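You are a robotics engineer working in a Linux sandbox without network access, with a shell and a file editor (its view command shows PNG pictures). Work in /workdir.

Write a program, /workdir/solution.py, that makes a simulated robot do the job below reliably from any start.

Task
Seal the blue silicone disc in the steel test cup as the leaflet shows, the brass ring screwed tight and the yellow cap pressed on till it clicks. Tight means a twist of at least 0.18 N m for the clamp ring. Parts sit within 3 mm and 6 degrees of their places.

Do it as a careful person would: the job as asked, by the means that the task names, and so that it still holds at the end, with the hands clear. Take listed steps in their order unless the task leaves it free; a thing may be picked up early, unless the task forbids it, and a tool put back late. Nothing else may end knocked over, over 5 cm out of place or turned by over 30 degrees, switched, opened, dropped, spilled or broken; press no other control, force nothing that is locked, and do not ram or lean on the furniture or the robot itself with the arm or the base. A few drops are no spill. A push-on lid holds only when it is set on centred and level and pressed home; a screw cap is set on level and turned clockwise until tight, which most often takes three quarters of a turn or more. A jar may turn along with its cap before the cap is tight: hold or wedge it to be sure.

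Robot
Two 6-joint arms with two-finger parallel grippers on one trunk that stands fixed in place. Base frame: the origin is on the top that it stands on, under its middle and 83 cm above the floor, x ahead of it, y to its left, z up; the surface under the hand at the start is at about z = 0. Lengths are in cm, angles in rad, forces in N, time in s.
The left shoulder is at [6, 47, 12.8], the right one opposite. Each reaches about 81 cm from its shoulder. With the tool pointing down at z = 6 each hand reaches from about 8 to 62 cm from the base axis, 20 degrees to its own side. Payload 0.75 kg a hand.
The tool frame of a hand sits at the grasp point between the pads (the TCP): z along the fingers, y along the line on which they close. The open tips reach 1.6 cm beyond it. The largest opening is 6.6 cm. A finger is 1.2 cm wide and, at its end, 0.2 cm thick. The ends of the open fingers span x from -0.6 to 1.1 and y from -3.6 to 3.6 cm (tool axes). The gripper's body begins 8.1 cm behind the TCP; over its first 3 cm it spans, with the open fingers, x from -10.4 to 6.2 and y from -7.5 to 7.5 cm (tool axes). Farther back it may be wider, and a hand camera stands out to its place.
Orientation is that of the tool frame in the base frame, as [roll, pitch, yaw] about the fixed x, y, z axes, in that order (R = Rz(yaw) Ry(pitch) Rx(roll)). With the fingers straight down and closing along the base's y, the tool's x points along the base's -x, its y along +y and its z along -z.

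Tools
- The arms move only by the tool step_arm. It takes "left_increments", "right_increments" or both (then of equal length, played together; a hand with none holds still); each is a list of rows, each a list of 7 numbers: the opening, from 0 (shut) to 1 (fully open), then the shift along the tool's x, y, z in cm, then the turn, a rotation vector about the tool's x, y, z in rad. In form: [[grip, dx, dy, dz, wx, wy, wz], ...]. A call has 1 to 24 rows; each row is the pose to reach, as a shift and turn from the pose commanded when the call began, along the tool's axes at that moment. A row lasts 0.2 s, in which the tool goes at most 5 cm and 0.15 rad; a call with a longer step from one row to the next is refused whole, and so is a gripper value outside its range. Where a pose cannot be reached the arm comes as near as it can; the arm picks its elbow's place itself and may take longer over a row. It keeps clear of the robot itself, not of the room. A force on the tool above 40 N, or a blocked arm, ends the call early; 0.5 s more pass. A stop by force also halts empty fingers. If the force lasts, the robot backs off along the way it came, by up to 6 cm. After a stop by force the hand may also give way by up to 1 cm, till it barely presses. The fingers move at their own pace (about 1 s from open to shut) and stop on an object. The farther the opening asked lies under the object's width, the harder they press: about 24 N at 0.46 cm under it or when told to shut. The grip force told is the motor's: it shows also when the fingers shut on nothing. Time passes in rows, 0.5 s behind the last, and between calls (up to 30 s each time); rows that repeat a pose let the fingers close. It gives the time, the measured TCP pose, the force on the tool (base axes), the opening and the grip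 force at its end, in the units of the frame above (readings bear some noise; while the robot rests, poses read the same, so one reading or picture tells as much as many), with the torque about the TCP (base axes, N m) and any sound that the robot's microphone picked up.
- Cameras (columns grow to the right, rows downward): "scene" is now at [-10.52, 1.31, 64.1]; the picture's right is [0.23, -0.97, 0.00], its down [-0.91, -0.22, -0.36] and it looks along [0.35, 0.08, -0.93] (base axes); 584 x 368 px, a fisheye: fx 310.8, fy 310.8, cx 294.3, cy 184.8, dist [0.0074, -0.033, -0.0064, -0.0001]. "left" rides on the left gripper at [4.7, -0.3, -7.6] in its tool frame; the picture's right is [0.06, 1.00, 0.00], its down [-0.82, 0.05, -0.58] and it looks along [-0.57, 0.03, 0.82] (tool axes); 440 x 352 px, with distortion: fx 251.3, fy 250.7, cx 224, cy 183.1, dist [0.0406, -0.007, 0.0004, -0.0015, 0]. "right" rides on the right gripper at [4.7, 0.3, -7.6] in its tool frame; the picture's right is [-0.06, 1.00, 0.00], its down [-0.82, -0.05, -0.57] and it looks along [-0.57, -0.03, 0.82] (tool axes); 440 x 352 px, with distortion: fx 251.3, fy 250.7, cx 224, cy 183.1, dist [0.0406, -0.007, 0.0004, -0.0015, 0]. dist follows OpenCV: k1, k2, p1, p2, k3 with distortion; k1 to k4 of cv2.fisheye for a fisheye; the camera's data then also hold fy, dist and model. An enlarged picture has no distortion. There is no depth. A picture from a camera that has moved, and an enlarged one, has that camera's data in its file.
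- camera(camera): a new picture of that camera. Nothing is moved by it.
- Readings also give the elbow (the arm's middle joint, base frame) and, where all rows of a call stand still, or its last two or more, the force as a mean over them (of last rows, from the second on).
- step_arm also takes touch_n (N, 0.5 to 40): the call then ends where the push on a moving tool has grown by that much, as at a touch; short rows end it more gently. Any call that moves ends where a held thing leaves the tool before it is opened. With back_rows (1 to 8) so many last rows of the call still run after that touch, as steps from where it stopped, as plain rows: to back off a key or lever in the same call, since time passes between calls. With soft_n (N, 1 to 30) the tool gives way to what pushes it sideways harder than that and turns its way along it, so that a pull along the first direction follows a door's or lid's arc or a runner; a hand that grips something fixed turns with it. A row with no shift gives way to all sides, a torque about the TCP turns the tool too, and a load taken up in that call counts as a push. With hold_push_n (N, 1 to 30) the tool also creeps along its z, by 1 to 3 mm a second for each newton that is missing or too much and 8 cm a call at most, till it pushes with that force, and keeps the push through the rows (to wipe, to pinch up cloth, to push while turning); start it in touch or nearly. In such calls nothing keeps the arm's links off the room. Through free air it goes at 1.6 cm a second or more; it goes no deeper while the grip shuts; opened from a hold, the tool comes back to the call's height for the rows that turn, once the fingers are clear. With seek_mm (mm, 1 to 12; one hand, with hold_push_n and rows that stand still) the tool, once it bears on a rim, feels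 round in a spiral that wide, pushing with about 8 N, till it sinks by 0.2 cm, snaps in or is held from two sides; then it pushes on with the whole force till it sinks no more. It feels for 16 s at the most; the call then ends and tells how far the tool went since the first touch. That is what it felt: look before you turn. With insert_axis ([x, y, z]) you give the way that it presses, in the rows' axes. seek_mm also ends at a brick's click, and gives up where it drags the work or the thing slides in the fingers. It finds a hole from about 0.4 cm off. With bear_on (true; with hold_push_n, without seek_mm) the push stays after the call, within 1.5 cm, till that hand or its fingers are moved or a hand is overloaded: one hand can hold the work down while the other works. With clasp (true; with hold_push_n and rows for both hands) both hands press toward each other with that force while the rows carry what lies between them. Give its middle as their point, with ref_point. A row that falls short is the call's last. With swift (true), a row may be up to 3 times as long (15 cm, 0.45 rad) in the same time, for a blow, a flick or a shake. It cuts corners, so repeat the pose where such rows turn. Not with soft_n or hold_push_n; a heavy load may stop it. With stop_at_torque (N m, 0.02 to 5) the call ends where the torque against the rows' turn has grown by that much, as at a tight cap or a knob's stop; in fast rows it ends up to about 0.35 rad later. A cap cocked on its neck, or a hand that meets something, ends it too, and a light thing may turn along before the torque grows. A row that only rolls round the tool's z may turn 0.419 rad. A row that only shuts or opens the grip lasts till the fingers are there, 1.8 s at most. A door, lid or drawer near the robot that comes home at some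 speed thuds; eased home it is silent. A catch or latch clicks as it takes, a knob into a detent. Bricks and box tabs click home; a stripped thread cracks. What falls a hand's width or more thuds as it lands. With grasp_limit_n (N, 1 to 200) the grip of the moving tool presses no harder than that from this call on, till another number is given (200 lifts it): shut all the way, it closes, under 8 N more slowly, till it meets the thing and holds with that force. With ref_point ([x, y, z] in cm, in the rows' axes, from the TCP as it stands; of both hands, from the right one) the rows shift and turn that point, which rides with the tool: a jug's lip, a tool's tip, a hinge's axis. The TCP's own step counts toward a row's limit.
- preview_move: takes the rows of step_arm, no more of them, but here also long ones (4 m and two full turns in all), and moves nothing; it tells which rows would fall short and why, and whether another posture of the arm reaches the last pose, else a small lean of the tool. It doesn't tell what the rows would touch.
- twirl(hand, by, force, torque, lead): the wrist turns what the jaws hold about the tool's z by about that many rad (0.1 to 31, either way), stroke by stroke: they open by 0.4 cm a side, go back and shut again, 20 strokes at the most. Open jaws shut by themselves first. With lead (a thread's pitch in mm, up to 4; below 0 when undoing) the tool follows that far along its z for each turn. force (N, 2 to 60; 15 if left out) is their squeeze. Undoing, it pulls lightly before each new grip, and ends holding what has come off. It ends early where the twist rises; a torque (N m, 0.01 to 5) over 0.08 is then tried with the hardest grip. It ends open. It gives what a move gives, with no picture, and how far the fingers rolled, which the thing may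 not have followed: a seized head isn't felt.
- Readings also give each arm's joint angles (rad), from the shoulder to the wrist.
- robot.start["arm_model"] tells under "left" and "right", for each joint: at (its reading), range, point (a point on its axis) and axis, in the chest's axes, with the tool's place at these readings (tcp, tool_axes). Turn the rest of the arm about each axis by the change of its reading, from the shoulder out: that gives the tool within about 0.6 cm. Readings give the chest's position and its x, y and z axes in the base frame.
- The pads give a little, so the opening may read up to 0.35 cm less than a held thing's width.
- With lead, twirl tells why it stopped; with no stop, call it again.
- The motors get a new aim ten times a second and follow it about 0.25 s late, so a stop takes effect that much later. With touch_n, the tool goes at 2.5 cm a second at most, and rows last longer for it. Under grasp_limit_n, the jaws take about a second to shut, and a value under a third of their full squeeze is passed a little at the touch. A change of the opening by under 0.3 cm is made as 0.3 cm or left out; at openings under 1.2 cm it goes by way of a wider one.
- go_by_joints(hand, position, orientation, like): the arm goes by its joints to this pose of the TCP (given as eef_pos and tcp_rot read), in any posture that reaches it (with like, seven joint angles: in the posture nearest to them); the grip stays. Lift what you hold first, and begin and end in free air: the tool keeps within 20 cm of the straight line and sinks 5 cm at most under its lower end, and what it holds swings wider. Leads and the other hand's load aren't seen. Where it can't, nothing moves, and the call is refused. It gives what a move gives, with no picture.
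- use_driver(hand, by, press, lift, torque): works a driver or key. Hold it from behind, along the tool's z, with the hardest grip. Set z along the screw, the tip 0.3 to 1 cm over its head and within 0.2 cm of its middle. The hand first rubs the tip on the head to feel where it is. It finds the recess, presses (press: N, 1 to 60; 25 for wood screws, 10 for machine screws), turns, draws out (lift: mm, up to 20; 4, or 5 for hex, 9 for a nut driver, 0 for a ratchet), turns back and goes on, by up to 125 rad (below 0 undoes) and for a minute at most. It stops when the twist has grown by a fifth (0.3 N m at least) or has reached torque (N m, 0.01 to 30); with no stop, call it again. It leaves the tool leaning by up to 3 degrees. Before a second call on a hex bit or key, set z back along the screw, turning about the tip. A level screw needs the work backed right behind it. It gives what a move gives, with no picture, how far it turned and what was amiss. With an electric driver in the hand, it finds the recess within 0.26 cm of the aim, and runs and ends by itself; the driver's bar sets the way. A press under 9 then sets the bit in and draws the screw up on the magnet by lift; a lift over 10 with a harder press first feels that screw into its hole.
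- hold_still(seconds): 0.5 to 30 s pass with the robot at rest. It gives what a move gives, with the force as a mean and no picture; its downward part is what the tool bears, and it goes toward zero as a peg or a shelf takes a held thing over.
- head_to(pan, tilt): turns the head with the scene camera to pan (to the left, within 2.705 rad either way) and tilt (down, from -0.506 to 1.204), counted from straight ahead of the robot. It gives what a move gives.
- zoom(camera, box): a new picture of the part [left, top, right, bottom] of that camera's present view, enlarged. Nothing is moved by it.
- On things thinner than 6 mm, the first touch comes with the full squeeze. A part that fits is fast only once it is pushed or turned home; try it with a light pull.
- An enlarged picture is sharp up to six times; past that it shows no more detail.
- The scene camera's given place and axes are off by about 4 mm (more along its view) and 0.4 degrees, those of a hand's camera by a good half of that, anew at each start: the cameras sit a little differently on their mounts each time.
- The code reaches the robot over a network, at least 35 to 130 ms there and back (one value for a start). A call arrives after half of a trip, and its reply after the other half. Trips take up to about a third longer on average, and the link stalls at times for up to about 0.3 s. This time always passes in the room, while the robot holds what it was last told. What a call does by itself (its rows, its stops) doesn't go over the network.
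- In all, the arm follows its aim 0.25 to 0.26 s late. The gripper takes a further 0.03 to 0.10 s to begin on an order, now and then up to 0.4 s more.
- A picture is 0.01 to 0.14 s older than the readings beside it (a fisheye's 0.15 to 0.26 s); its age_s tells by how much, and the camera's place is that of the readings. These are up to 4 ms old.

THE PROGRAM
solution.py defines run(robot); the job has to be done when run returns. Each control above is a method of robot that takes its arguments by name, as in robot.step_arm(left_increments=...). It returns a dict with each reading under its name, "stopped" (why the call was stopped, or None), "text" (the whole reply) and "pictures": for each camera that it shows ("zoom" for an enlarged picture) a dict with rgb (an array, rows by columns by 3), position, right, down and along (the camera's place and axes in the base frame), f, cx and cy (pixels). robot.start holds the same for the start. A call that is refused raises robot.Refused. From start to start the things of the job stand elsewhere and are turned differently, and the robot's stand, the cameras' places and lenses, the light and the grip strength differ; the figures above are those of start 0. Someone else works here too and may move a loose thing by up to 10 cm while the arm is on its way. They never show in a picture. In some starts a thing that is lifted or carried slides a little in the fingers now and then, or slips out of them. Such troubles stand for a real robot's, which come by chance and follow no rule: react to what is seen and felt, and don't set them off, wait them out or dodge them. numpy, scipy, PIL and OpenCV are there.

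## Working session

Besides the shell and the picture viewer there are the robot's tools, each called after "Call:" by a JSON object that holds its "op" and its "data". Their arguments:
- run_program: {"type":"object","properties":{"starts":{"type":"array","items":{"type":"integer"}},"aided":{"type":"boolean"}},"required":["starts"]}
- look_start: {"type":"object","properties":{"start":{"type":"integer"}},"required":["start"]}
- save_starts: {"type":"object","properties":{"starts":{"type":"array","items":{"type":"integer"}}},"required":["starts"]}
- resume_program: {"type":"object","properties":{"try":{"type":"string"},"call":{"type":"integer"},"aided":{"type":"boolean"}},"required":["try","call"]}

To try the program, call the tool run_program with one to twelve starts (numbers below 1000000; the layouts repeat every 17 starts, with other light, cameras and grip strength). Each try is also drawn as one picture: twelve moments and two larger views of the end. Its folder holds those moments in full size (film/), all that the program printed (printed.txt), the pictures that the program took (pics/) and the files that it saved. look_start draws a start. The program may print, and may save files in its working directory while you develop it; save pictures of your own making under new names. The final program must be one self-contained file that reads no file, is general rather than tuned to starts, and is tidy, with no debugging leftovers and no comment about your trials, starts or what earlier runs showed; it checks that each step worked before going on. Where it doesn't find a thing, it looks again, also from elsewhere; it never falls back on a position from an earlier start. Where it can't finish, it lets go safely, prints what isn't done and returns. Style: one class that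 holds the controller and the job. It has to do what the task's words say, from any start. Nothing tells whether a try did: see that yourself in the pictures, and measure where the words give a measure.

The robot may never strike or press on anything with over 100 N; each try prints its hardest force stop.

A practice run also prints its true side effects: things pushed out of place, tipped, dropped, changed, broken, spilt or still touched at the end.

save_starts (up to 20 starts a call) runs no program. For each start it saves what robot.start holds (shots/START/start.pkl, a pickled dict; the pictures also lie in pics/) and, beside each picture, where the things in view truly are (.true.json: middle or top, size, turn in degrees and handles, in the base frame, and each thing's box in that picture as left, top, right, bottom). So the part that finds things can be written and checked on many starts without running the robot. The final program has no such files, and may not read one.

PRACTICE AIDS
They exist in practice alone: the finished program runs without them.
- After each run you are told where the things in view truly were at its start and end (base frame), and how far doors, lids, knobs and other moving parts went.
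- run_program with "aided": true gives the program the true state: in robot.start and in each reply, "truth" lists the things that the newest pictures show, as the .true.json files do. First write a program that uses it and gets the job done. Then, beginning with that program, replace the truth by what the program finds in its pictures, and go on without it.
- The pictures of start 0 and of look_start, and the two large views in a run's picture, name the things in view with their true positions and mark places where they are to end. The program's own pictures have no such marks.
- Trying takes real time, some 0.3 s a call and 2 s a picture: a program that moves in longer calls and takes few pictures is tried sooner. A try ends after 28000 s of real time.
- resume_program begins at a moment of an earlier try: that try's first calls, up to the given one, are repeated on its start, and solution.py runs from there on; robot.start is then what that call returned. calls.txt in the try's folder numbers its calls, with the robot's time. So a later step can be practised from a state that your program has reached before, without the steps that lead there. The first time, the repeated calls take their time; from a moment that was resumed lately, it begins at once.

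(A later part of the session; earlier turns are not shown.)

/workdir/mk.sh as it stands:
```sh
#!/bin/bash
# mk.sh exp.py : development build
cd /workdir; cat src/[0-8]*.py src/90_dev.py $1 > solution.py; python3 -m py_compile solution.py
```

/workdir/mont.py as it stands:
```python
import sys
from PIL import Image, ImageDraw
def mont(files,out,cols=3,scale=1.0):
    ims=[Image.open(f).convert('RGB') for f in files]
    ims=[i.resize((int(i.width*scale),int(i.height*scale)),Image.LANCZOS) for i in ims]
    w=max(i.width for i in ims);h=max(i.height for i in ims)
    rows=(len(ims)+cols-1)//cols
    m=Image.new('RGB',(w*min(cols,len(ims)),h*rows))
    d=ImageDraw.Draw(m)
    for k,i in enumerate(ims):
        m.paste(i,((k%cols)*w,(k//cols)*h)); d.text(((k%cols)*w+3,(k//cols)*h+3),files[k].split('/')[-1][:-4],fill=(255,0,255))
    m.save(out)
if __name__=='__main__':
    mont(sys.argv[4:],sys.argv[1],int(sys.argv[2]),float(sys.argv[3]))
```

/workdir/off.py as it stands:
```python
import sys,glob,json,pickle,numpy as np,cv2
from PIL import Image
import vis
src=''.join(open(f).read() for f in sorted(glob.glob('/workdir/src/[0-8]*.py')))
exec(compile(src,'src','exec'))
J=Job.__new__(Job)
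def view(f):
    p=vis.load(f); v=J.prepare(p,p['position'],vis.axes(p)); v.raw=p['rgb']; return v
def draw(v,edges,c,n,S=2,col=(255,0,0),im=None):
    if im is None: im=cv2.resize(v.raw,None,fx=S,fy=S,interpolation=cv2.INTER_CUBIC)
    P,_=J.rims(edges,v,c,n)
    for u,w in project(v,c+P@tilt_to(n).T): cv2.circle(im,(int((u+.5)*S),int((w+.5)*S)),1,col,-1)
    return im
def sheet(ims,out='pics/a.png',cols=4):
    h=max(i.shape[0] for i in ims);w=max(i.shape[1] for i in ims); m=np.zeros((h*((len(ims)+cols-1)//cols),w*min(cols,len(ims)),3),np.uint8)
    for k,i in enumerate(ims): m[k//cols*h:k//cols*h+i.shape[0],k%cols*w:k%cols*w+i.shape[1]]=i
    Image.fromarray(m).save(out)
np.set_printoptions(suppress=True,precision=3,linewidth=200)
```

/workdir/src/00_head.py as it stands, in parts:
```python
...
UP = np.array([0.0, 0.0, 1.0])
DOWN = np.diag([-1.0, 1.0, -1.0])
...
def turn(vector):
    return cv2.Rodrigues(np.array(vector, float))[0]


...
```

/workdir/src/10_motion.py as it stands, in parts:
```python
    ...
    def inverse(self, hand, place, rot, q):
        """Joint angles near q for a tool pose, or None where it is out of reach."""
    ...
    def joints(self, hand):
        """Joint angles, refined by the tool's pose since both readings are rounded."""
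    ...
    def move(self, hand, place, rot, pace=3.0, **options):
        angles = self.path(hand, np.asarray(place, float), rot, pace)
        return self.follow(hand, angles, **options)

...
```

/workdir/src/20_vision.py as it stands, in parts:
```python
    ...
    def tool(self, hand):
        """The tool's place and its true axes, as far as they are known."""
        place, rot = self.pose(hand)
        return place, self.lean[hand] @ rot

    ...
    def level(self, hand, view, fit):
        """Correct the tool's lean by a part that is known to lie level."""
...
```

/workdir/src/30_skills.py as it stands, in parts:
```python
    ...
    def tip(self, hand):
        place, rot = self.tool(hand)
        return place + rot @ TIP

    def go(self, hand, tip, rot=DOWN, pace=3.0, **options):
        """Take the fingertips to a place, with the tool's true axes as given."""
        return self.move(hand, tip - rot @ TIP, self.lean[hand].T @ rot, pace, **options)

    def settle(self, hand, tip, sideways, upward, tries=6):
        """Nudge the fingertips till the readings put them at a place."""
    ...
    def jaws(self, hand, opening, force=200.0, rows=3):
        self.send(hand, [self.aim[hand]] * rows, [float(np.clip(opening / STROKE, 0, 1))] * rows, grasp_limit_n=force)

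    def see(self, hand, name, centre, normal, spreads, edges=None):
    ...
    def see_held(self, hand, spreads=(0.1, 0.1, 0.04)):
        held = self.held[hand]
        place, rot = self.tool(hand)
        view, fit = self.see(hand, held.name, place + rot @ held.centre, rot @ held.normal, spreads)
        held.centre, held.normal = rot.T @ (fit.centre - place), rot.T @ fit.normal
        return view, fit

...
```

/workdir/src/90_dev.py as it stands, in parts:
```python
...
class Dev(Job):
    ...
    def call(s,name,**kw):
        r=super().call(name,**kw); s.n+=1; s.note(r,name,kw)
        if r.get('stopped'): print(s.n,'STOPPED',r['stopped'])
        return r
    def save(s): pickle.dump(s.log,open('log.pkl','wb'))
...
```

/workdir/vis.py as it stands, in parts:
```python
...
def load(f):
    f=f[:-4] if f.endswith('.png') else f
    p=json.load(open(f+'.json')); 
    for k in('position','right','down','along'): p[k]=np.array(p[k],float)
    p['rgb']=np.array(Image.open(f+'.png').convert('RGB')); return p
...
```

View /workdir/pics/a.png

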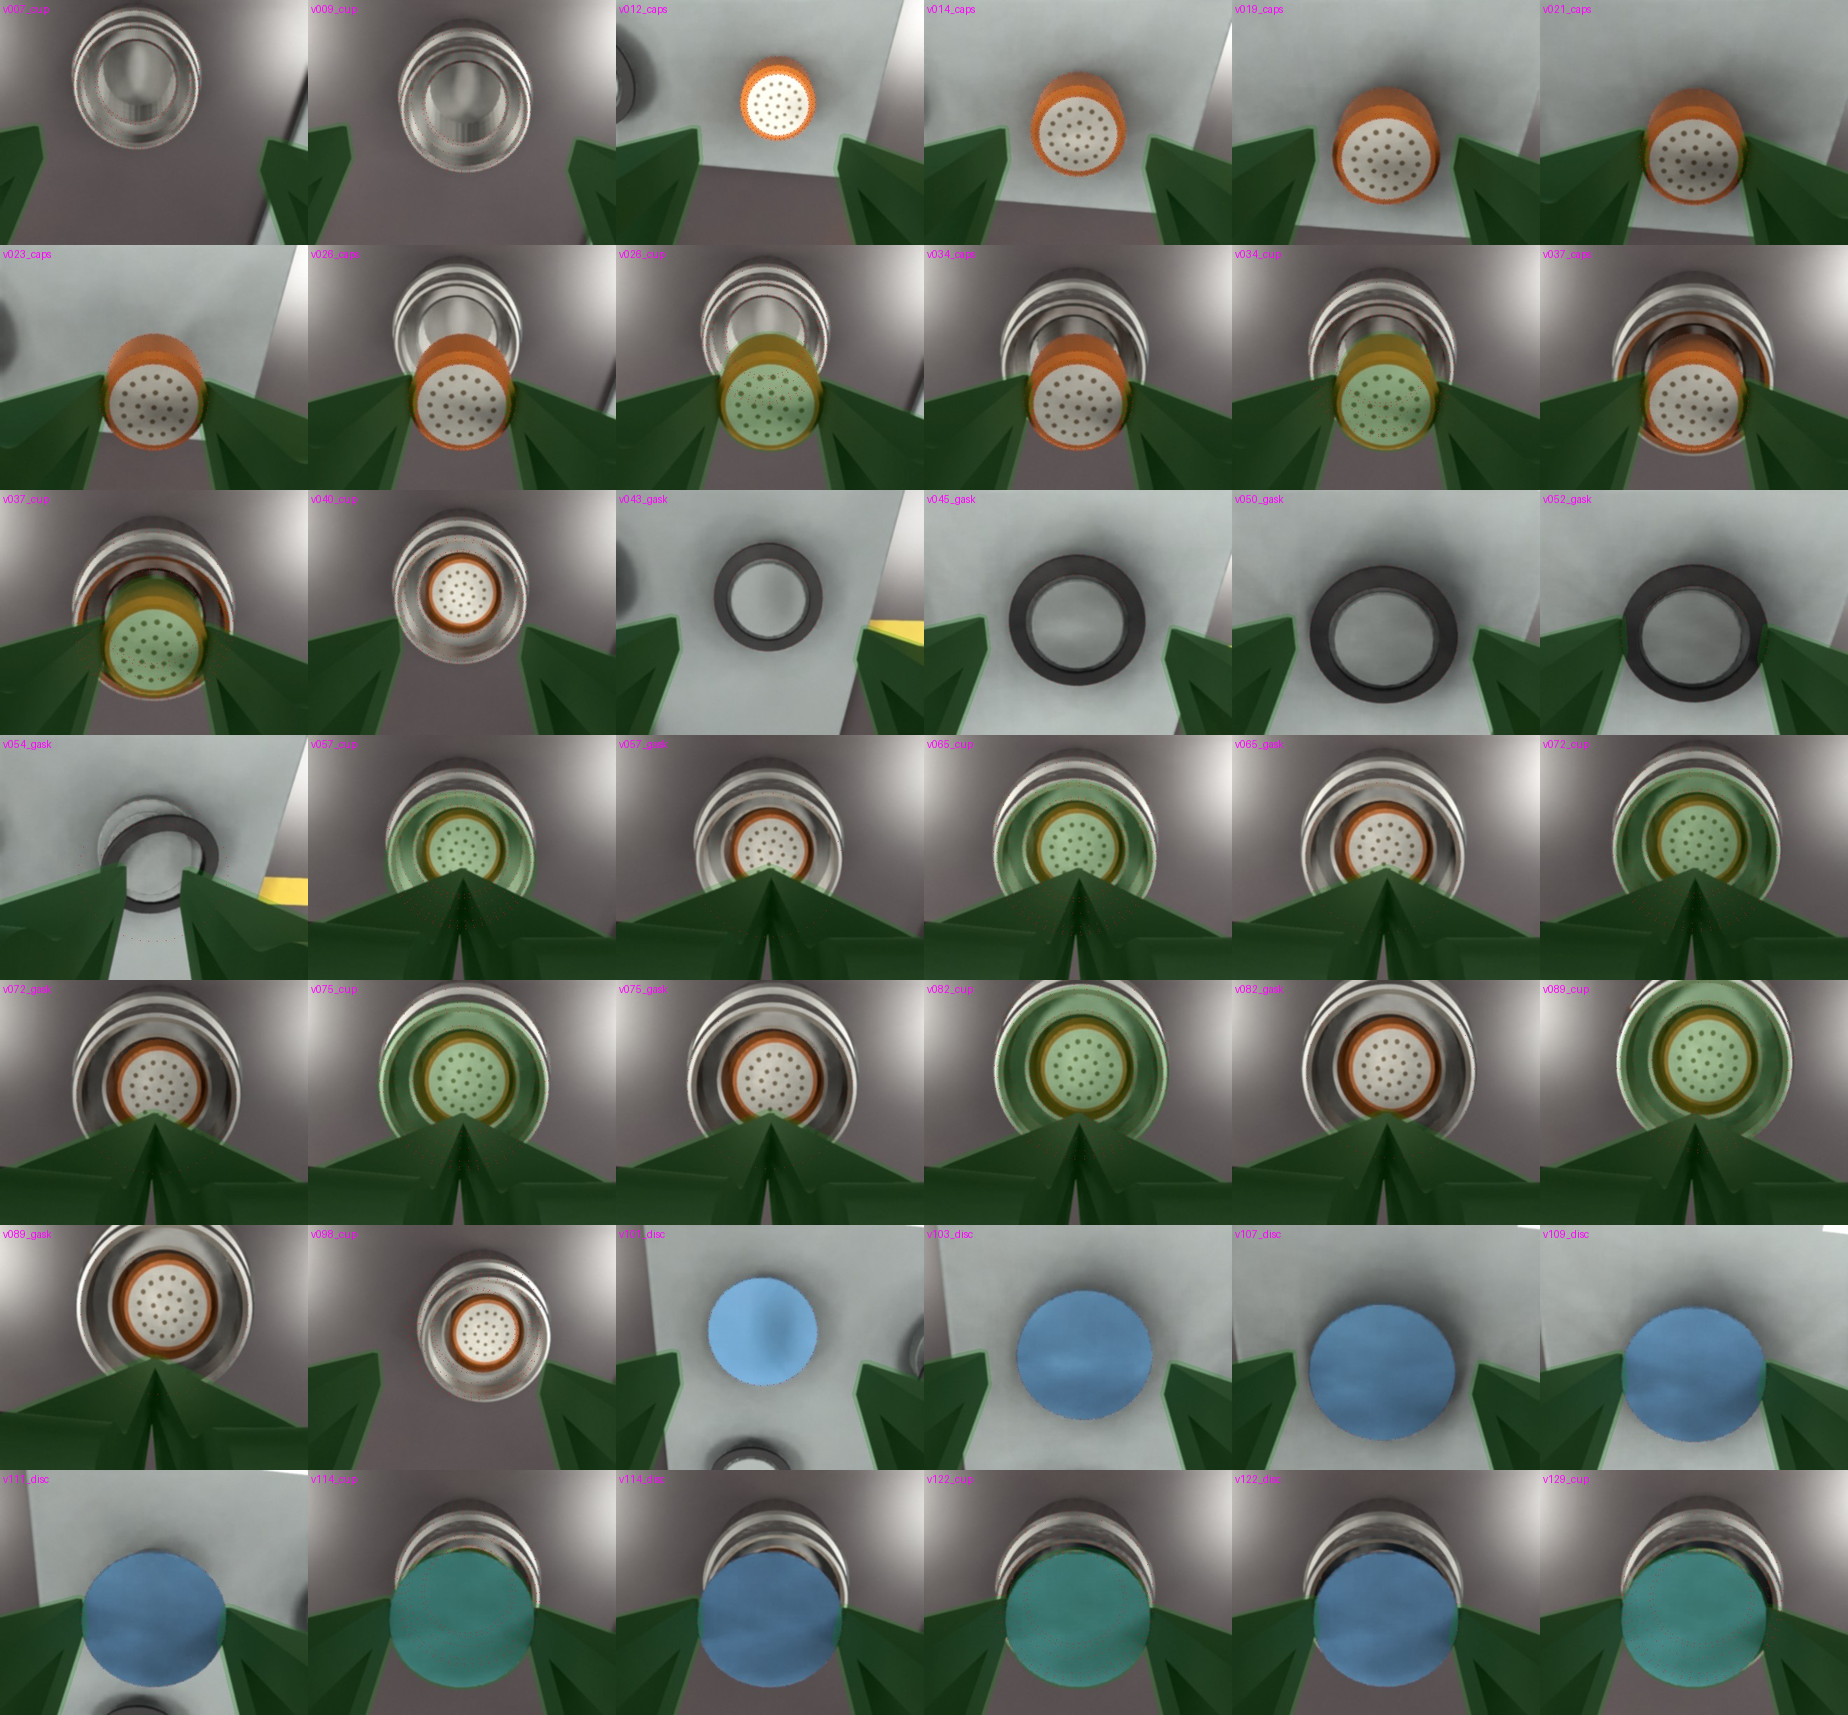

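```bash
cd /workdir && python mont.py pics/a.png 3 1.4 runs/014*/v052* runs/014*/v054* runs/014*/v170* runs/014*/v172* runs/014*/v153* runs/014*/v219*; sed -n '50,56p;168,173p' runs/014*/calls.txt | cut -c1-400; python - <<'EOF'
import pickle
L=pickle.load(open('/workdir/runs/014_start13/log.pkl','rb'))
for n in(49,51,53,169,171): print(n,L[n]['r']['text'][:700])
EOF
```

```text
50 84.5 s zoom
51 87.6 s step_arm
52 87.8 s zoom
53 90.1 s step_arm
54 90.3 s zoom
55 92.3 s step_arm
56 96.0 s step_arm
168 259.7 s zoom
169 262.8 s step_arm
170 262.9 s zoom
171 265.4 s step_arm
172 265.5 s zoom
173 267.3 s step_arm
49 time: 84.4
left_eef_pos: [23.66, 20.59, 2.97]
left_tcp_rot: [-3.109, 0.014, -3.136]
left_force: [0.4, -0.9, -0.9]
left_wrist_torque: [0.08, -0.03, -0.11]
left_opening: 5.4
left_finger_force: 0.1
left_joint angles: [0.977, 0.073, 0.0, 2.197, 0.009, 0.834, 0.974]
left_elbow: [10.62, 40.2, 42.29]
right_eef_pos: [21.81, -36.15, 24.94]
right_tcp_rot: [3.129, 0.003, -3.141]
right_force: [-1.1, 0.9, 0.3]
right_wrist_torque: [-0.01, 0.0, -0.05]
right_opening: 6.6
right_finger_force: 0.0
right_joint angles: [0.593, -0.557, 0.0, 2.012, 0.007, 1.677, 0.593]
right_elbow: [-3.0, -53.1, 41.4]
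left joints allow a turn about the tool's z of: [4.014, -2.094]
chest position: [-0.0, 0.0, 12.79]
chest axes: [[1
51 time: 87.6
left_eef_pos: [23.7, 20.6, 2.99]
left_tcp_rot: [-3.11, 0.016, -3.131]
left_force: [-1.1, -0.2, 0.3]
left_mean force: [-1.03, 0.72, -0.47]
left_wrist_torque: [-0.02, -0.08, 0.09]
left_opening: 4.17
left_finger_force: 2.6
left_joint angles: [0.977, 0.073, 0.0, 2.197, 0.007, 0.836, 0.981]
left_elbow: [10.59, 40.29, 42.31]
right_eef_pos: [21.81, -36.15, 24.94]
right_tcp_rot: [3.129, 0.003, -3.141]
right_force: [0.3, -0.5, -0.4]
right_mean force: [-0.14, -0.04, 0.15]
right_wrist_torque: [0.02, 0.03, -0.01]
right_opening: 6.6
right_finger_force: 0.0
right_joint angles: [0.593, -0.557, 0.0, 2.012, 0.007, 1.677, 0.593]
right_elbow: [-3.0, -53.1, 41.4]
left joints allow a turn about the to
53 time: 90.1
left_eef_pos: [23.74, 20.69, 5.29]
left_tcp_rot: [-3.11, 0.007, -3.129]
left_force: [0.4, -2.3, 0.9]
left_wrist_torque: [0.06, 0.0, 0.05]
left_opening: 1.89
left_finger_force: 0.1
left_joint angles: [0.97, 0.024, 0.0, 2.164, 0.014, 0.923, 0.972]
left_elbow: [9.79, 41.49, 42.59]
right_eef_pos: [21.81, -36.15, 24.94]
right_tcp_rot: [3.129, 0.003, -3.141]
right_force: [0.4, 0.0, -0.5]
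right_wrist_torque: [0.01, 0.0, -0.04]
right_opening: 6.6
right_finger_force: 0.1
right_joint angles: [0.593, -0.557, 0.0, 2.012, 0.007, 1.677, 0.593]
right_elbow: [-3.0, -53.1, 41.4]
left joints allow a turn about the tool's z of: [4.014, -2.094]
chest position: [-0.0, 0.0, 12.79]
chest axes: [[1.0, 0.
169 time: 262.8
left_eef_pos: [30.59, 11.98, 2.98]
left_tcp_rot: [-3.121, -0.003, 3.138]
left_force: [-1.0, -0.1, 0.3]
left_mean force: [-0.39, -0.09, -0.46]
left_wrist_torque: [-0.02, -0.08, 0.04]
left_opening: 4.17
left_finger_force: 4.2
left_joint angles: [0.951, 0.384, 0.0, 1.726, 0.019, 1.016, 0.939]
left_elbow: [15.71, 33.3, 38.38]
right_eef_pos: [21.82, -36.15, 24.93]
right_tcp_rot: [3.129, 0.003, -3.14]
right_force: [-0.8, -0.8, -0.2]
right_mean force: [0.02, 0.24, 0.04]
right_wrist_torque: [-0.03, -0.04, 0.02]
right_opening: 6.6
right_finger_force: 0.1
right_joint angles: [0.593, -0.557, 0.0, 2.012, 0.007, 1.677, 0.592]
right_elbow: [-2.99, -53.01, 41.4]
left joints allow a turn about t
171 time: 265.4
left_eef_pos: [30.49, 12.12, 5.7]
left_tcp_rot: [-3.117, 0.0, 3.136]
left_force: [1.7, -1.8, 1.1]
left_wrist_torque: [0.04, 0.09, 0.0]
left_opening: 1.98
left_finger_force: 0.0
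left_joint angles: [0.951, 0.333, 0.0, 1.705, 0.017, 1.082, 0.939]
left_elbow: [14.99, 34.4, 39.19]
right_eef_pos: [21.82, -36.15, 24.93]
right_tcp_rot: [3.129, 0.003, -3.14]
right_force: [0.1, 0.5, 0.7]
right_wrist_torque: [0.01, -0.01, 0.02]
right_opening: 6.6
right_finger_force: 0.1
right_joint angles: [0.593, -0.557, 0.0, 2.012, 0.007, 1.677, 0.592]
right_elbow: [-2.99, -53.01, 41.4]
left joints allow a turn about the tool's z of: [4.014, -2.094]
chest position: [-0.0, 0.0, 12.79]
chest axes: [[1.0, 0.
```

View /workdir/pics/a.png

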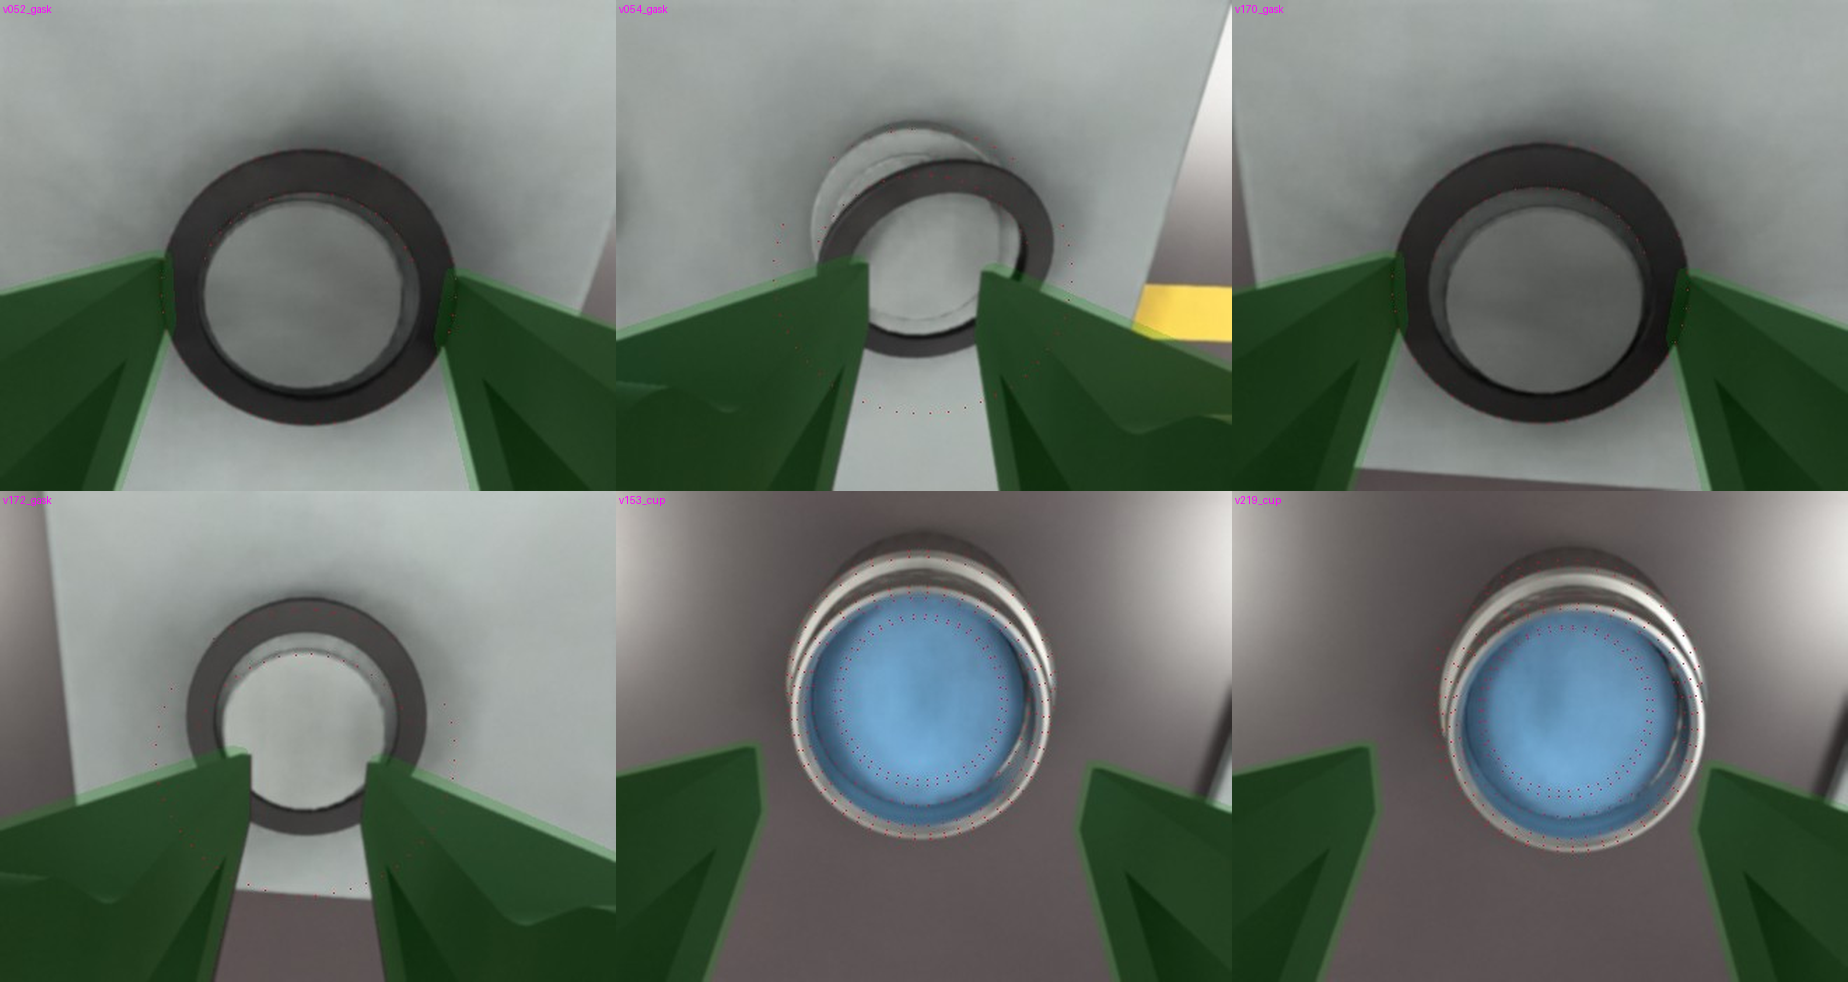

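```bash
cd /workdir && cat > p2.py <<'EOF'
def run(robot):
    j=Dev(robot)
    j.call('head_to',pan=0,tilt=1.2)
    j.move('right',[22,-36,25],DOWN); j.move('left',[22,34,25],DOWN)
    T=j.call('camera',camera='scene')['truth']
    top=lambda n,k=0:[np.r_[t['centre'][:2],t['foot_top_z'][1]] for t in T if t['name']==n][k]
    h='left'; cup=top('desiccant capsule')
    j.go(h,cup+4*UP)
    v,f=j.see(h,'capsule',cup,UP,(.8,.4,.05)); j.level(h,v,f); off=f.centre-cup
    for k,force,depth in((0,3,.4),(1,10,.4)):
        name='gasket'; g=top('flat gasket',k)+off
        j.grip[h]=.8; j.go(h,g+2*UP); v,f=j.see(h,name,g,UP,(.5,.3,.015))
        j.go(h,f.centre-depth*UP,pace=.7); j.settle(h,f.centre-depth*UP,.08,.05); v,f=j.see(h,name,f.centre,UP,(.2,.1,.015))
        j.jaws(h,0,force,8); p,R=j.tool(h); t0=j.tip(h)
        j.held[h]=SimpleNamespace(name=name,centre=R.T@(f.centre-p)*[1,0,1],normal=R.T@f.normal)
        for up in(0,.15,.3,.5,.8,1.5,3):
            if up: j.go(h,t0+up*UP,pace=.5)
            print('lift',j.tip(h)-t0,j.state['left_opening'],j.state['left_finger_force']); j.see_held(h)
            if j.state['left_opening']<3: break
        else:
            j.call('hold_still',seconds=5); j.see_held(h)
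            j.go(h,t0+[0,-8,3]); j.see_held(h); j.go(h,t0+[0,0,3]); j.see_held(h); j.go(h,t0+.1*UP,pace=.7); j.settle(h,t0+.1*UP,.06,.1)
        j.jaws(h,5.4); j.held[h]=None; j.go(h,t0+4*UP)
    j.save()
EOF
./mk.sh p2.py
```

```text
(no output)
```

Call:
{"op": "run_program", "data": {"starts": [13], "aided": true}}

```text
start 13: the program ran to its end; ended at 67 s after 44 calls; force stops 0; side effects: none; picture: runs/015_start13/film.png
truly, at the start (base frame, cm): test cup middle [20.8, 0.0, 2.2], turned 59.0 degrees; desiccant capsule middle [31.0, 20.4, 1.8], turned -94.0 degrees; flat gasket middle [23.5, 21.0, 1.7], turned -94.0 degrees; silicone disc middle [23.0, 13.0, 1.7], turned -94.0 degrees; flat gasket middle [30.4, 12.4, 1.7], turned -94.0 degrees; slip ring middle [23.5, -14.0, 2.0], turned -95.0 degrees; clamp ring middle [28.9, -32.0, 1.2], turned -61.0 degrees; dust cap middle [9.1, -29.7, 0.6], turned -138.0 degrees; parts board middle [26.1, -18.3, 0.9], turned -95.0 degrees; parts board middle [26.2, 16.7, 0.9], turned -94.0 degrees; table sign middle [54.0, 28.0, 5.5], turned -174.0 degrees; sealed pad case middle [32.2, -42.5, 1.6], turned -86.0 degrees; sealed button tin middle [23.5, -42.5, 1.7], turned -97.0 degrees; parts board middle [27.0, -42.5, 0.4], turned -90.0 degrees; leaflet middle [70.4, -8.0, 13.3], turned -103.0 degrees
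truly, at the end (base frame, cm): test cup middle [20.8, 0.0, 2.2], turned 59.0 degrees; desiccant capsule middle [31.0, 20.5, 1.8], turned -94.0 degrees; flat gasket middle [23.6, 21.1, 1.7], turned -102.0 degrees; silicone disc middle [23.0, 13.0, 1.7], turned -94.0 degrees; flat gasket middle [30.4, 12.6, 1.7], turned -101.0 degrees; slip ring middle [23.5, -14.0, 2.0], turned -95.0 degrees; clamp ring middle [28.9, -32.0, 1.2], turned -61.0 degrees; dust cap middle [9.1, -29.7, 0.6], turned -138.0 degrees; parts board middle [26.3, 16.8, 0.9], turned -94.0 degrees; sealed button tin middle [23.5, -42.5, 1.7], turned -97.0 degrees; parts board middle [27.0, -42.5, 0.4], turned -90.0 degrees; sealed pad case middle [32.2, -42.5, 1.6], turned -86.0 degrees; table sign middle [54.0, 28.0, 5.5], turned -174.0 degrees; parts board middle [26.1, -18.3, 0.9], turned -95.0 degrees; sixth island drawer middle [8.2, -16.0, -17.1], slid to 0.0 (shut 0.0, open 36.0); leaflet middle [70.4, -8.0, 13.3], turned -103.0 degrees
truly, parts that move: sixth island drawer slides from 0 (shut) to 360 (open) mm: 0 at the start, 0 to 0 on the way, 0 at the end
  calibrate (np.float64(1.0), array([ 0.2 ,  0.01, -0.17]))
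6 14s capsule in tool-TIP [ 0.22 -0.2   3.87] tilt [-1.2   1.52] q 0.82 seen 1.00 at [30.73 19.87  2.56]
8 17s gasket in tool-TIP [0.37 0.1  2.22] tilt [0.12 0.06] q 0.93 seen 1.00 at [22.97 20.5   1.66]
12 23s gasket in tool-TIP [-0.12  0.01 -0.44] tilt [ 0.3  -0.18] q 0.84 seen 1.00 at [23.04 20.51  1.66]
lift [0. 0. 0.] 4.16 5.7
14 26s gasket in tool-TIP [-0.09  0.01 -0.43] tilt [ 0.16 -0.6 ] q 0.86 seen 0.83 at [23.03 20.51  1.67]
lift [ 0.24 -0.09  0.24] 4.13 3.9
16 28s gasket in tool-TIP [-0.09  0.01 -0.22] tilt [1.36 0.12] q 0.79 seen 0.83 at [23.26 20.42  1.7 ]
lift [0.03 0.04 0.22] 4.16 5.1
18 31s gasket in tool-TIP [-0.09  0.01 -0.21] tilt [ 0.36 -0.03] q 0.81 seen 0.84 at [23.05 20.55  1.67]
lift [-0.04 -0.03  0.35] 4.13 5.0
20 32s gasket in tool-TIP [-0.14  0.01 -0.14] tilt [0.26 1.92] q 0.82 seen 0.84 at [23.03 20.48  1.73]
21 STOPPED stopped in row 4 (left hand): the held thing left the tool; the commanded pose is now the measured one
lift [-0.04  0.03  0.95] 2.56 0.1
22 34s gasket in tool-TIP [-0.09  0.03  0.03] tilt [6.21 3.16] q 0.42 seen 0.71 at [22.99 20.56  2.17]
26 41s gasket in tool-TIP [ 0.08 -0.01  1.88] tilt [0.14 0.04] q 0.90 seen 1.00 at [29.99 11.95  1.61]
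34 53s gasket in tool-TIP [ 0.07  0.07 -0.41] tilt [ 0.37 -0.1 ] q 0.82 seen 1.00 at [30.01 11.96  1.65]
lift [0. 0. 0.] 4.13 9.1
36 56s gasket in tool-TIP [ 0.06  0.   -0.38] tilt [ 0.18 -0.37] q 0.80 seen 0.83 at [30.09 11.96  1.64]
lift [0.07 0.07 0.2 ] 4.11 12.4
38 59s gasket in tool-TIP [-0.02  0.01 -0.3 ] tilt [1.62 2.32] q 0.72 seen 0.83 at [30.24 12.04  1.75]
lift [-0.03  0.03  0.37] 4.04 11.3
40 62s gasket in tool-TIP [ 0.23  0.01 -0.18] tilt [-2.08  3.1 ] q 0.86 seen 0.83 at [29.89 11.99  1.8 ]
41 STOPPED stopped in row 4 (left hand): the held thing left the tool; the commanded pose is now the measured one
lift [-0.04 -0.11  0.74] 2.76 0.0
42 63s gasket in tool-TIP [ 0.34  0.28 -0.08] tilt [-2.86  5.61] q 0.40 seen 0.77 at [29.77 12.13  2.08]
```

```bash
cd /workdir && python mont.py pics/a.png 6 0.7 $(ls runs/015*/v*.jpg | head -42)
```

```text
(no output)
```

View /workdir/pics/a.png

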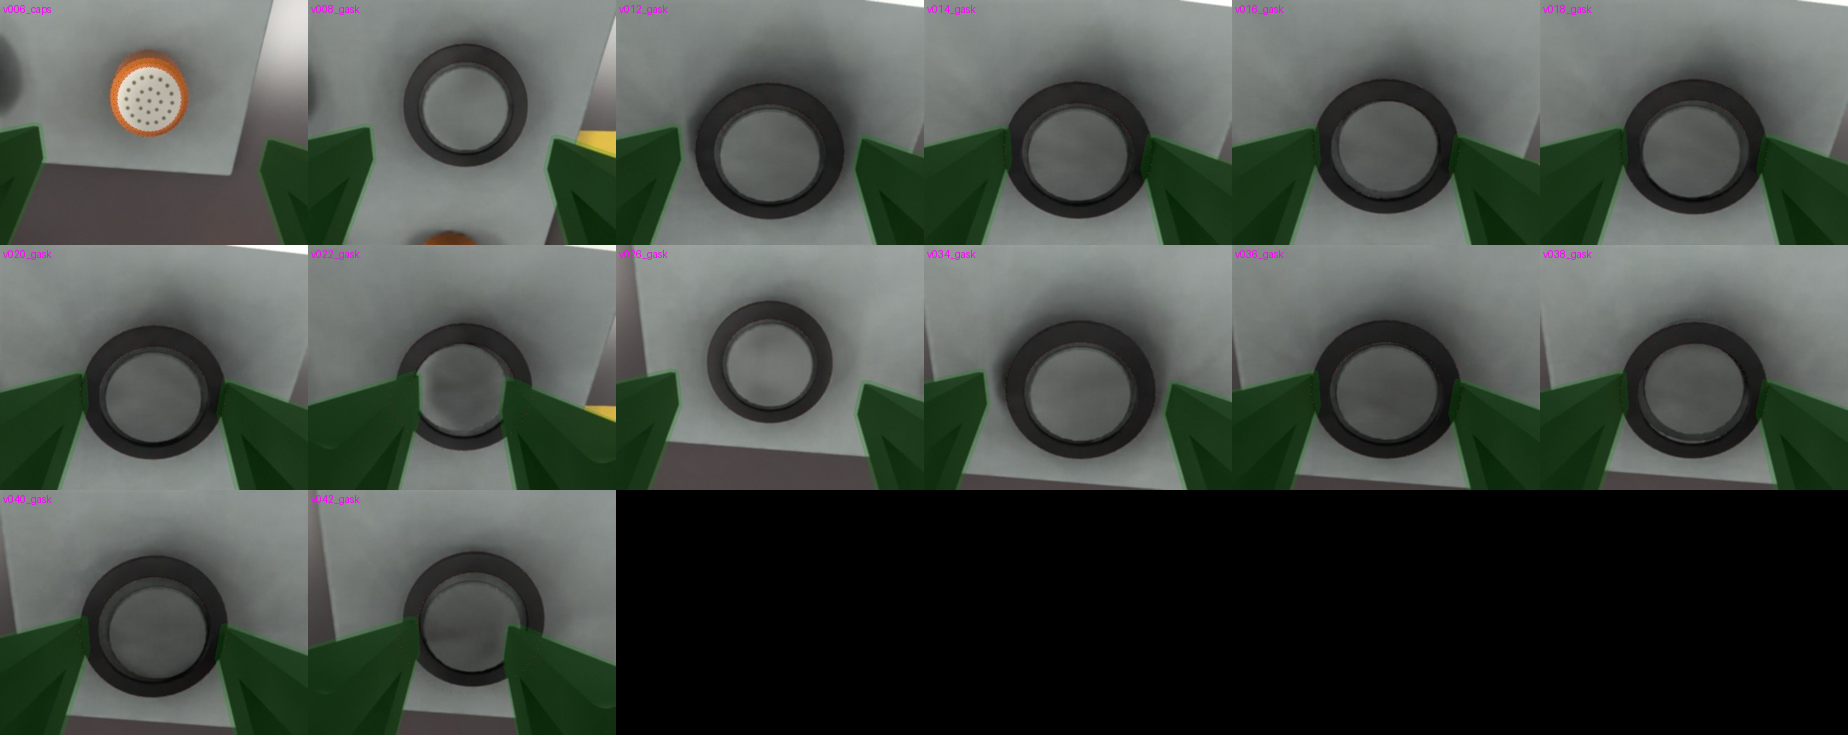

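```bash
cd /workdir && cat > n1.py <<'EOF'
from off import *
L=pickle.load(open(sys.argv[1]+'/log.pkl','rb')); h=sys.argv[2]; a,b=int(sys.argv[3]),int(sys.argv[4])
np.set_printoptions(precision=1,linewidth=200,formatter={'float':lambda v:f'{v:6.1f}'})
J.model=L[0]['r']['arm_model']; J.chest=np.array(L[0]['r']['chest position'],float)
q0=None
for l in L:
    if 'left_eef_pos' not in l['r']: continue
    J.state=l['r']; q=J.joints(h)
    rows=l['kw'].get(h+'_increments')
    if rows and a<=l['n']<=b and len(rows)>3:
        p,R=l['cmd'][h]
        A=[J.inverse(h,p+R@np.array(r[1:4]),R@turn(r[4:]),q) for r in (rows[-3],rows[-1])]
        print(l['n'],len(rows),'dq',(q-q0)*1e3,'lead-rest',(A[0]-A[1])*1e3,'want',(A[1]-R0+ (R0-q0))[:3]*1e3,'lag',(q-A[0])[:4]*1e3)
    if rows:
        p,R=l['cmd'][h]; r=rows[-1]; R0=J.inverse(h,p+R@np.array(r[1:4]),R@turn(r[4:]),q)
    q0=q
EOF
python n1.py runs/014_start13 left 114 152
```

```text
115 7 dq [  -7.6    1.0   32.9    3.3  -52.8   -8.5] lead-rest [  -4.8  -10.5    7.3    1.7   -4.8   -3.6] want [ -10.2  -10.2   36.3] lag [   7.4   21.6  -10.7   -7.2]
116 5 dq [   1.9   -1.9   14.0   -2.4   -3.3    0.2] lead-rest [   3.5  -11.8   11.2    0.0   -0.0    0.0] want [  -1.7  -15.0   11.7] lag [   0.1   24.9   -8.8   -8.5]
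117 5 dq [   1.3   -8.6    5.1   -2.5   -7.1    0.5] lead-rest [   3.6  -12.6    0.0    0.0   -0.0   -0.0] want [  -2.3  -15.4   -1.3] lag [  -0.1   19.4    6.3   -8.6]
118 5 dq [  -0.1   -0.4   13.7    1.8    1.5   -4.3] lead-rest [   3.7   11.9   10.8    0.0    0.0    0.0] want [  -2.5   -8.7   -0.2] lag [  -1.3   -3.6    3.2   -4.3]
119 5 dq [   0.0    0.1   -5.7   -1.7   -1.6   -1.7] lead-rest [   3.9   12.3   -8.4   -0.0    0.0    0.0] want [  -2.6   -6.5  -22.1] lag [  -1.3   -5.7   24.7   -7.8]
120 5 dq [   0.6    2.4  -16.7   -0.3    3.9   -1.7] lead-rest [   4.0   12.7  -11.7   -0.0    0.0    0.0] want [  -1.6   -6.6  -19.2] lag [  -1.7   -3.8   14.2   -6.4]
121 5 dq [   0.0   -0.8   12.5   -0.6   -3.8    0.1] lead-rest [   4.1    0.0    9.8   -0.0    0.0    0.0] want [  -1.9   -8.1   -1.1] lag [  -2.1    7.2    3.8   -6.7]
123 5 dq [   0.4    4.0   -7.4   -0.1   -0.9   -1.8] lead-rest [   4.2   12.6   -8.2   -0.0    0.0    0.0] want [  -1.9    0.0  -15.8] lag [  -1.9   -8.6   16.5   -6.2]
124 5 dq [  -0.3    1.6    7.3   -0.2   -3.0   -6.1] lead-rest [   0.0   13.3    7.7   -0.0    0.0    0.0] want [  -2.2   -2.5   -6.5] lag [   1.9   -9.2    6.1   -6.3]
125 5 dq [   0.2    2.9   -4.4    1.0   -2.1   -6.1] lead-rest [   4.2   13.6   -6.6   -0.0    0.0    0.0] want [  -1.7   -4.1  -13.8] lag [  -2.2   -6.6   16.0   -5.1]
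126 5 dq [  -0.3   -3.5    0.4   -1.8   -5.0    0.1] lead-rest [  -0.0  -13.4    6.2    0.0   -0.0   -0.0] want [  -2.2   -8.7   -6.8] lag [   1.9   18.7    1.1   -7.9]
127 5 dq [   0.5   -0.6    0.9    1.7   -5.0   -3.6] lead-rest [   4.2  -13.1    6.9    0.0   -0.0   -0.0] want [  -1.1   -7.6   -1.5] lag [  -2.6   20.1   -4.6   -4.4]
128 5 dq [   0.1   -0.4    1.3   -0.1   -0.2    0.1] lead-rest [  -0.0  -13.4    8.1    0.0   -0.0   -0.0] want [  -2.0   -9.7    4.4] lag [   2.1   22.8  -11.2   -6.2]
130 5 dq [   0.0   -0.6    7.5   -0.6   -2.9    0.1] lead-rest [  -0.0  -13.9    9.5    0.0   -0.0   -0.0] want [  -1.6  -10.5    6.0] lag [   1.6   23.8   -8.0   -6.7]
131 5 dq [   1.0   -6.7   11.8    0.9   -4.1    0.4] lead-rest [   4.3  -14.3    9.6    0.0   -0.0   -0.0] want [  -1.4  -12.1    0.8] lag [  -2.0   19.6    1.4   -5.2]
132 5 dq [   0.1    3.4   -6.6   -0.6   -1.6   -0.9] lead-rest [  -4.2   13.8   -8.4   -0.0    0.0    0.0] want [  -3.0   -5.7  -11.8] lag [   7.3   -4.8   13.6   -6.7]
133 5 dq [  -0.7   -0.7    1.0    1.6   -3.5   -1.7] lead-rest [  -4.6  -13.2    8.2    0.0   -0.0   -0.0] want [  -3.3  -10.8   -3.3] lag [   7.2   23.3   -3.9   -4.5]
134 5 dq [  -2.9   -8.1   12.1    0.7   -6.6   -1.1] lead-rest [  -4.6  -13.7    8.5    0.0   -0.0   -0.0] want [  -3.2  -12.5   -1.0] lag [   4.9   18.1    4.6   -5.4]
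135 5 dq [   0.5    2.3   -1.6    0.7   -3.0   -3.9] lead-rest [   4.2   12.9   -7.1   -0.0    0.0    0.0] want [   0.4   -5.6  -11.1] lag [  -4.1   -5.0   16.5   -5.4]
137 5 dq [   2.7   -1.6    1.1    1.2   -5.7   -1.4] lead-rest [   4.7  -12.7    7.4   -0.0   -0.0    0.0] want [  -0.2   -9.8   -6.7] lag [  -1.8   20.9    0.4   -4.9]
138 5 dq [  -0.9   -0.5    1.6    1.4   -3.1   -0.7] lead-rest [  -4.3  -12.9    7.7    0.0   -0.0   -0.0] want [  -4.1  -11.2   -2.9] lag [   7.6   23.6   -3.2   -4.7]
139 5 dq [  -0.0   -2.6    4.5    0.5   -5.2   -0.1] lead-rest [  -4.7  -13.4    8.3    0.0   -0.0   -0.0] want [  -4.5  -13.2   -0.5] lag [   9.2   24.0   -3.3   -5.6]
140 5 dq [  -4.7   -6.7   10.2    2.6   -2.4   -4.4] lead-rest [  -5.1  -13.6    8.6    0.0   -0.0   -0.0] want [  -5.4  -13.7   -0.1] lag [   5.8   20.6    1.7   -3.5]
141 5 dq [   1.5    2.1   -3.5    0.0   -4.9   -0.3] lead-rest [   4.7   13.3   -8.0   -0.0    0.0    0.0] want [  -0.7   -6.9  -10.2] lag [  -2.6   -4.2   14.7   -6.1]
142 5 dq [   0.3   -4.5    4.7    2.0   -5.4   -2.3] lead-rest [  -0.0  -13.1    7.6    0.0   -0.0   -0.0] want [  -2.2  -11.5   -2.2] lag [   2.5   20.1   -0.7   -4.1]
144 5 dq [  -1.3    0.0    3.2    1.8   -3.8   -0.5] lead-rest [  -4.7  -12.7    7.7    0.0   -0.0   -0.0] want [  -3.0   -9.0   -3.0] lag [   6.4   21.7   -1.6   -4.3]
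145 5 dq [  -0.0   -1.3    1.0    1.4   -6.4   -0.3] lead-rest [  -0.0  -12.8    7.9    0.0   -0.0   -0.0] want [  -2.2  -11.1   -2.8] lag [   2.2   22.6   -4.1   -4.6]
146 5 dq [  -1.5   -0.5    0.9   -0.6   -3.0    0.3] lead-rest [  -4.6  -13.0    8.4    0.0   -0.0   -0.0] want [  -2.8  -13.1    2.5] lag [   5.9   25.7  -10.0   -6.6]
147 5 dq [   0.8   -4.5    8.3    0.7   -2.8   -1.2] lead-rest [   4.5  -13.6    9.4   -0.0   -0.0    0.0] want [  -0.7  -15.7    7.1] lag [  -2.9   24.7   -8.2   -5.4]
148 5 dq [   0.2   -0.8    1.3   -0.1    0.0    0.1] lead-rest [  -0.0  -13.7    9.6    0.0   -0.0   -0.0] want [  -1.8  -12.5    1.5] lag [   2.0   25.4   -9.7   -6.2]
149 5 dq [  -0.1   -0.2    0.6   -0.4    2.1    0.5] lead-rest [  -0.0  -13.8    9.9    0.0   -0.0   -0.0] want [  -2.0  -12.1    1.0] lag [   1.9   25.7  -10.3   -6.4]
151 5 dq [   0.0   -0.7    0.8   -0.0    0.6    0.0] lead-rest [   0.0    0.0    0.0    0.0    0.0    0.0] want [  -1.9  -11.9    0.4] lag [   1.9   11.1    0.3   -6.4]
152 7 dq [   4.2    4.5 -109.3  -11.2  159.8   37.0] lead-rest [   4.5   13.9  -10.1   -1.5    2.8    3.0] want [  -0.8   -2.0 -117.1] lag [   0.5   -7.4   17.9   -6.4]
```

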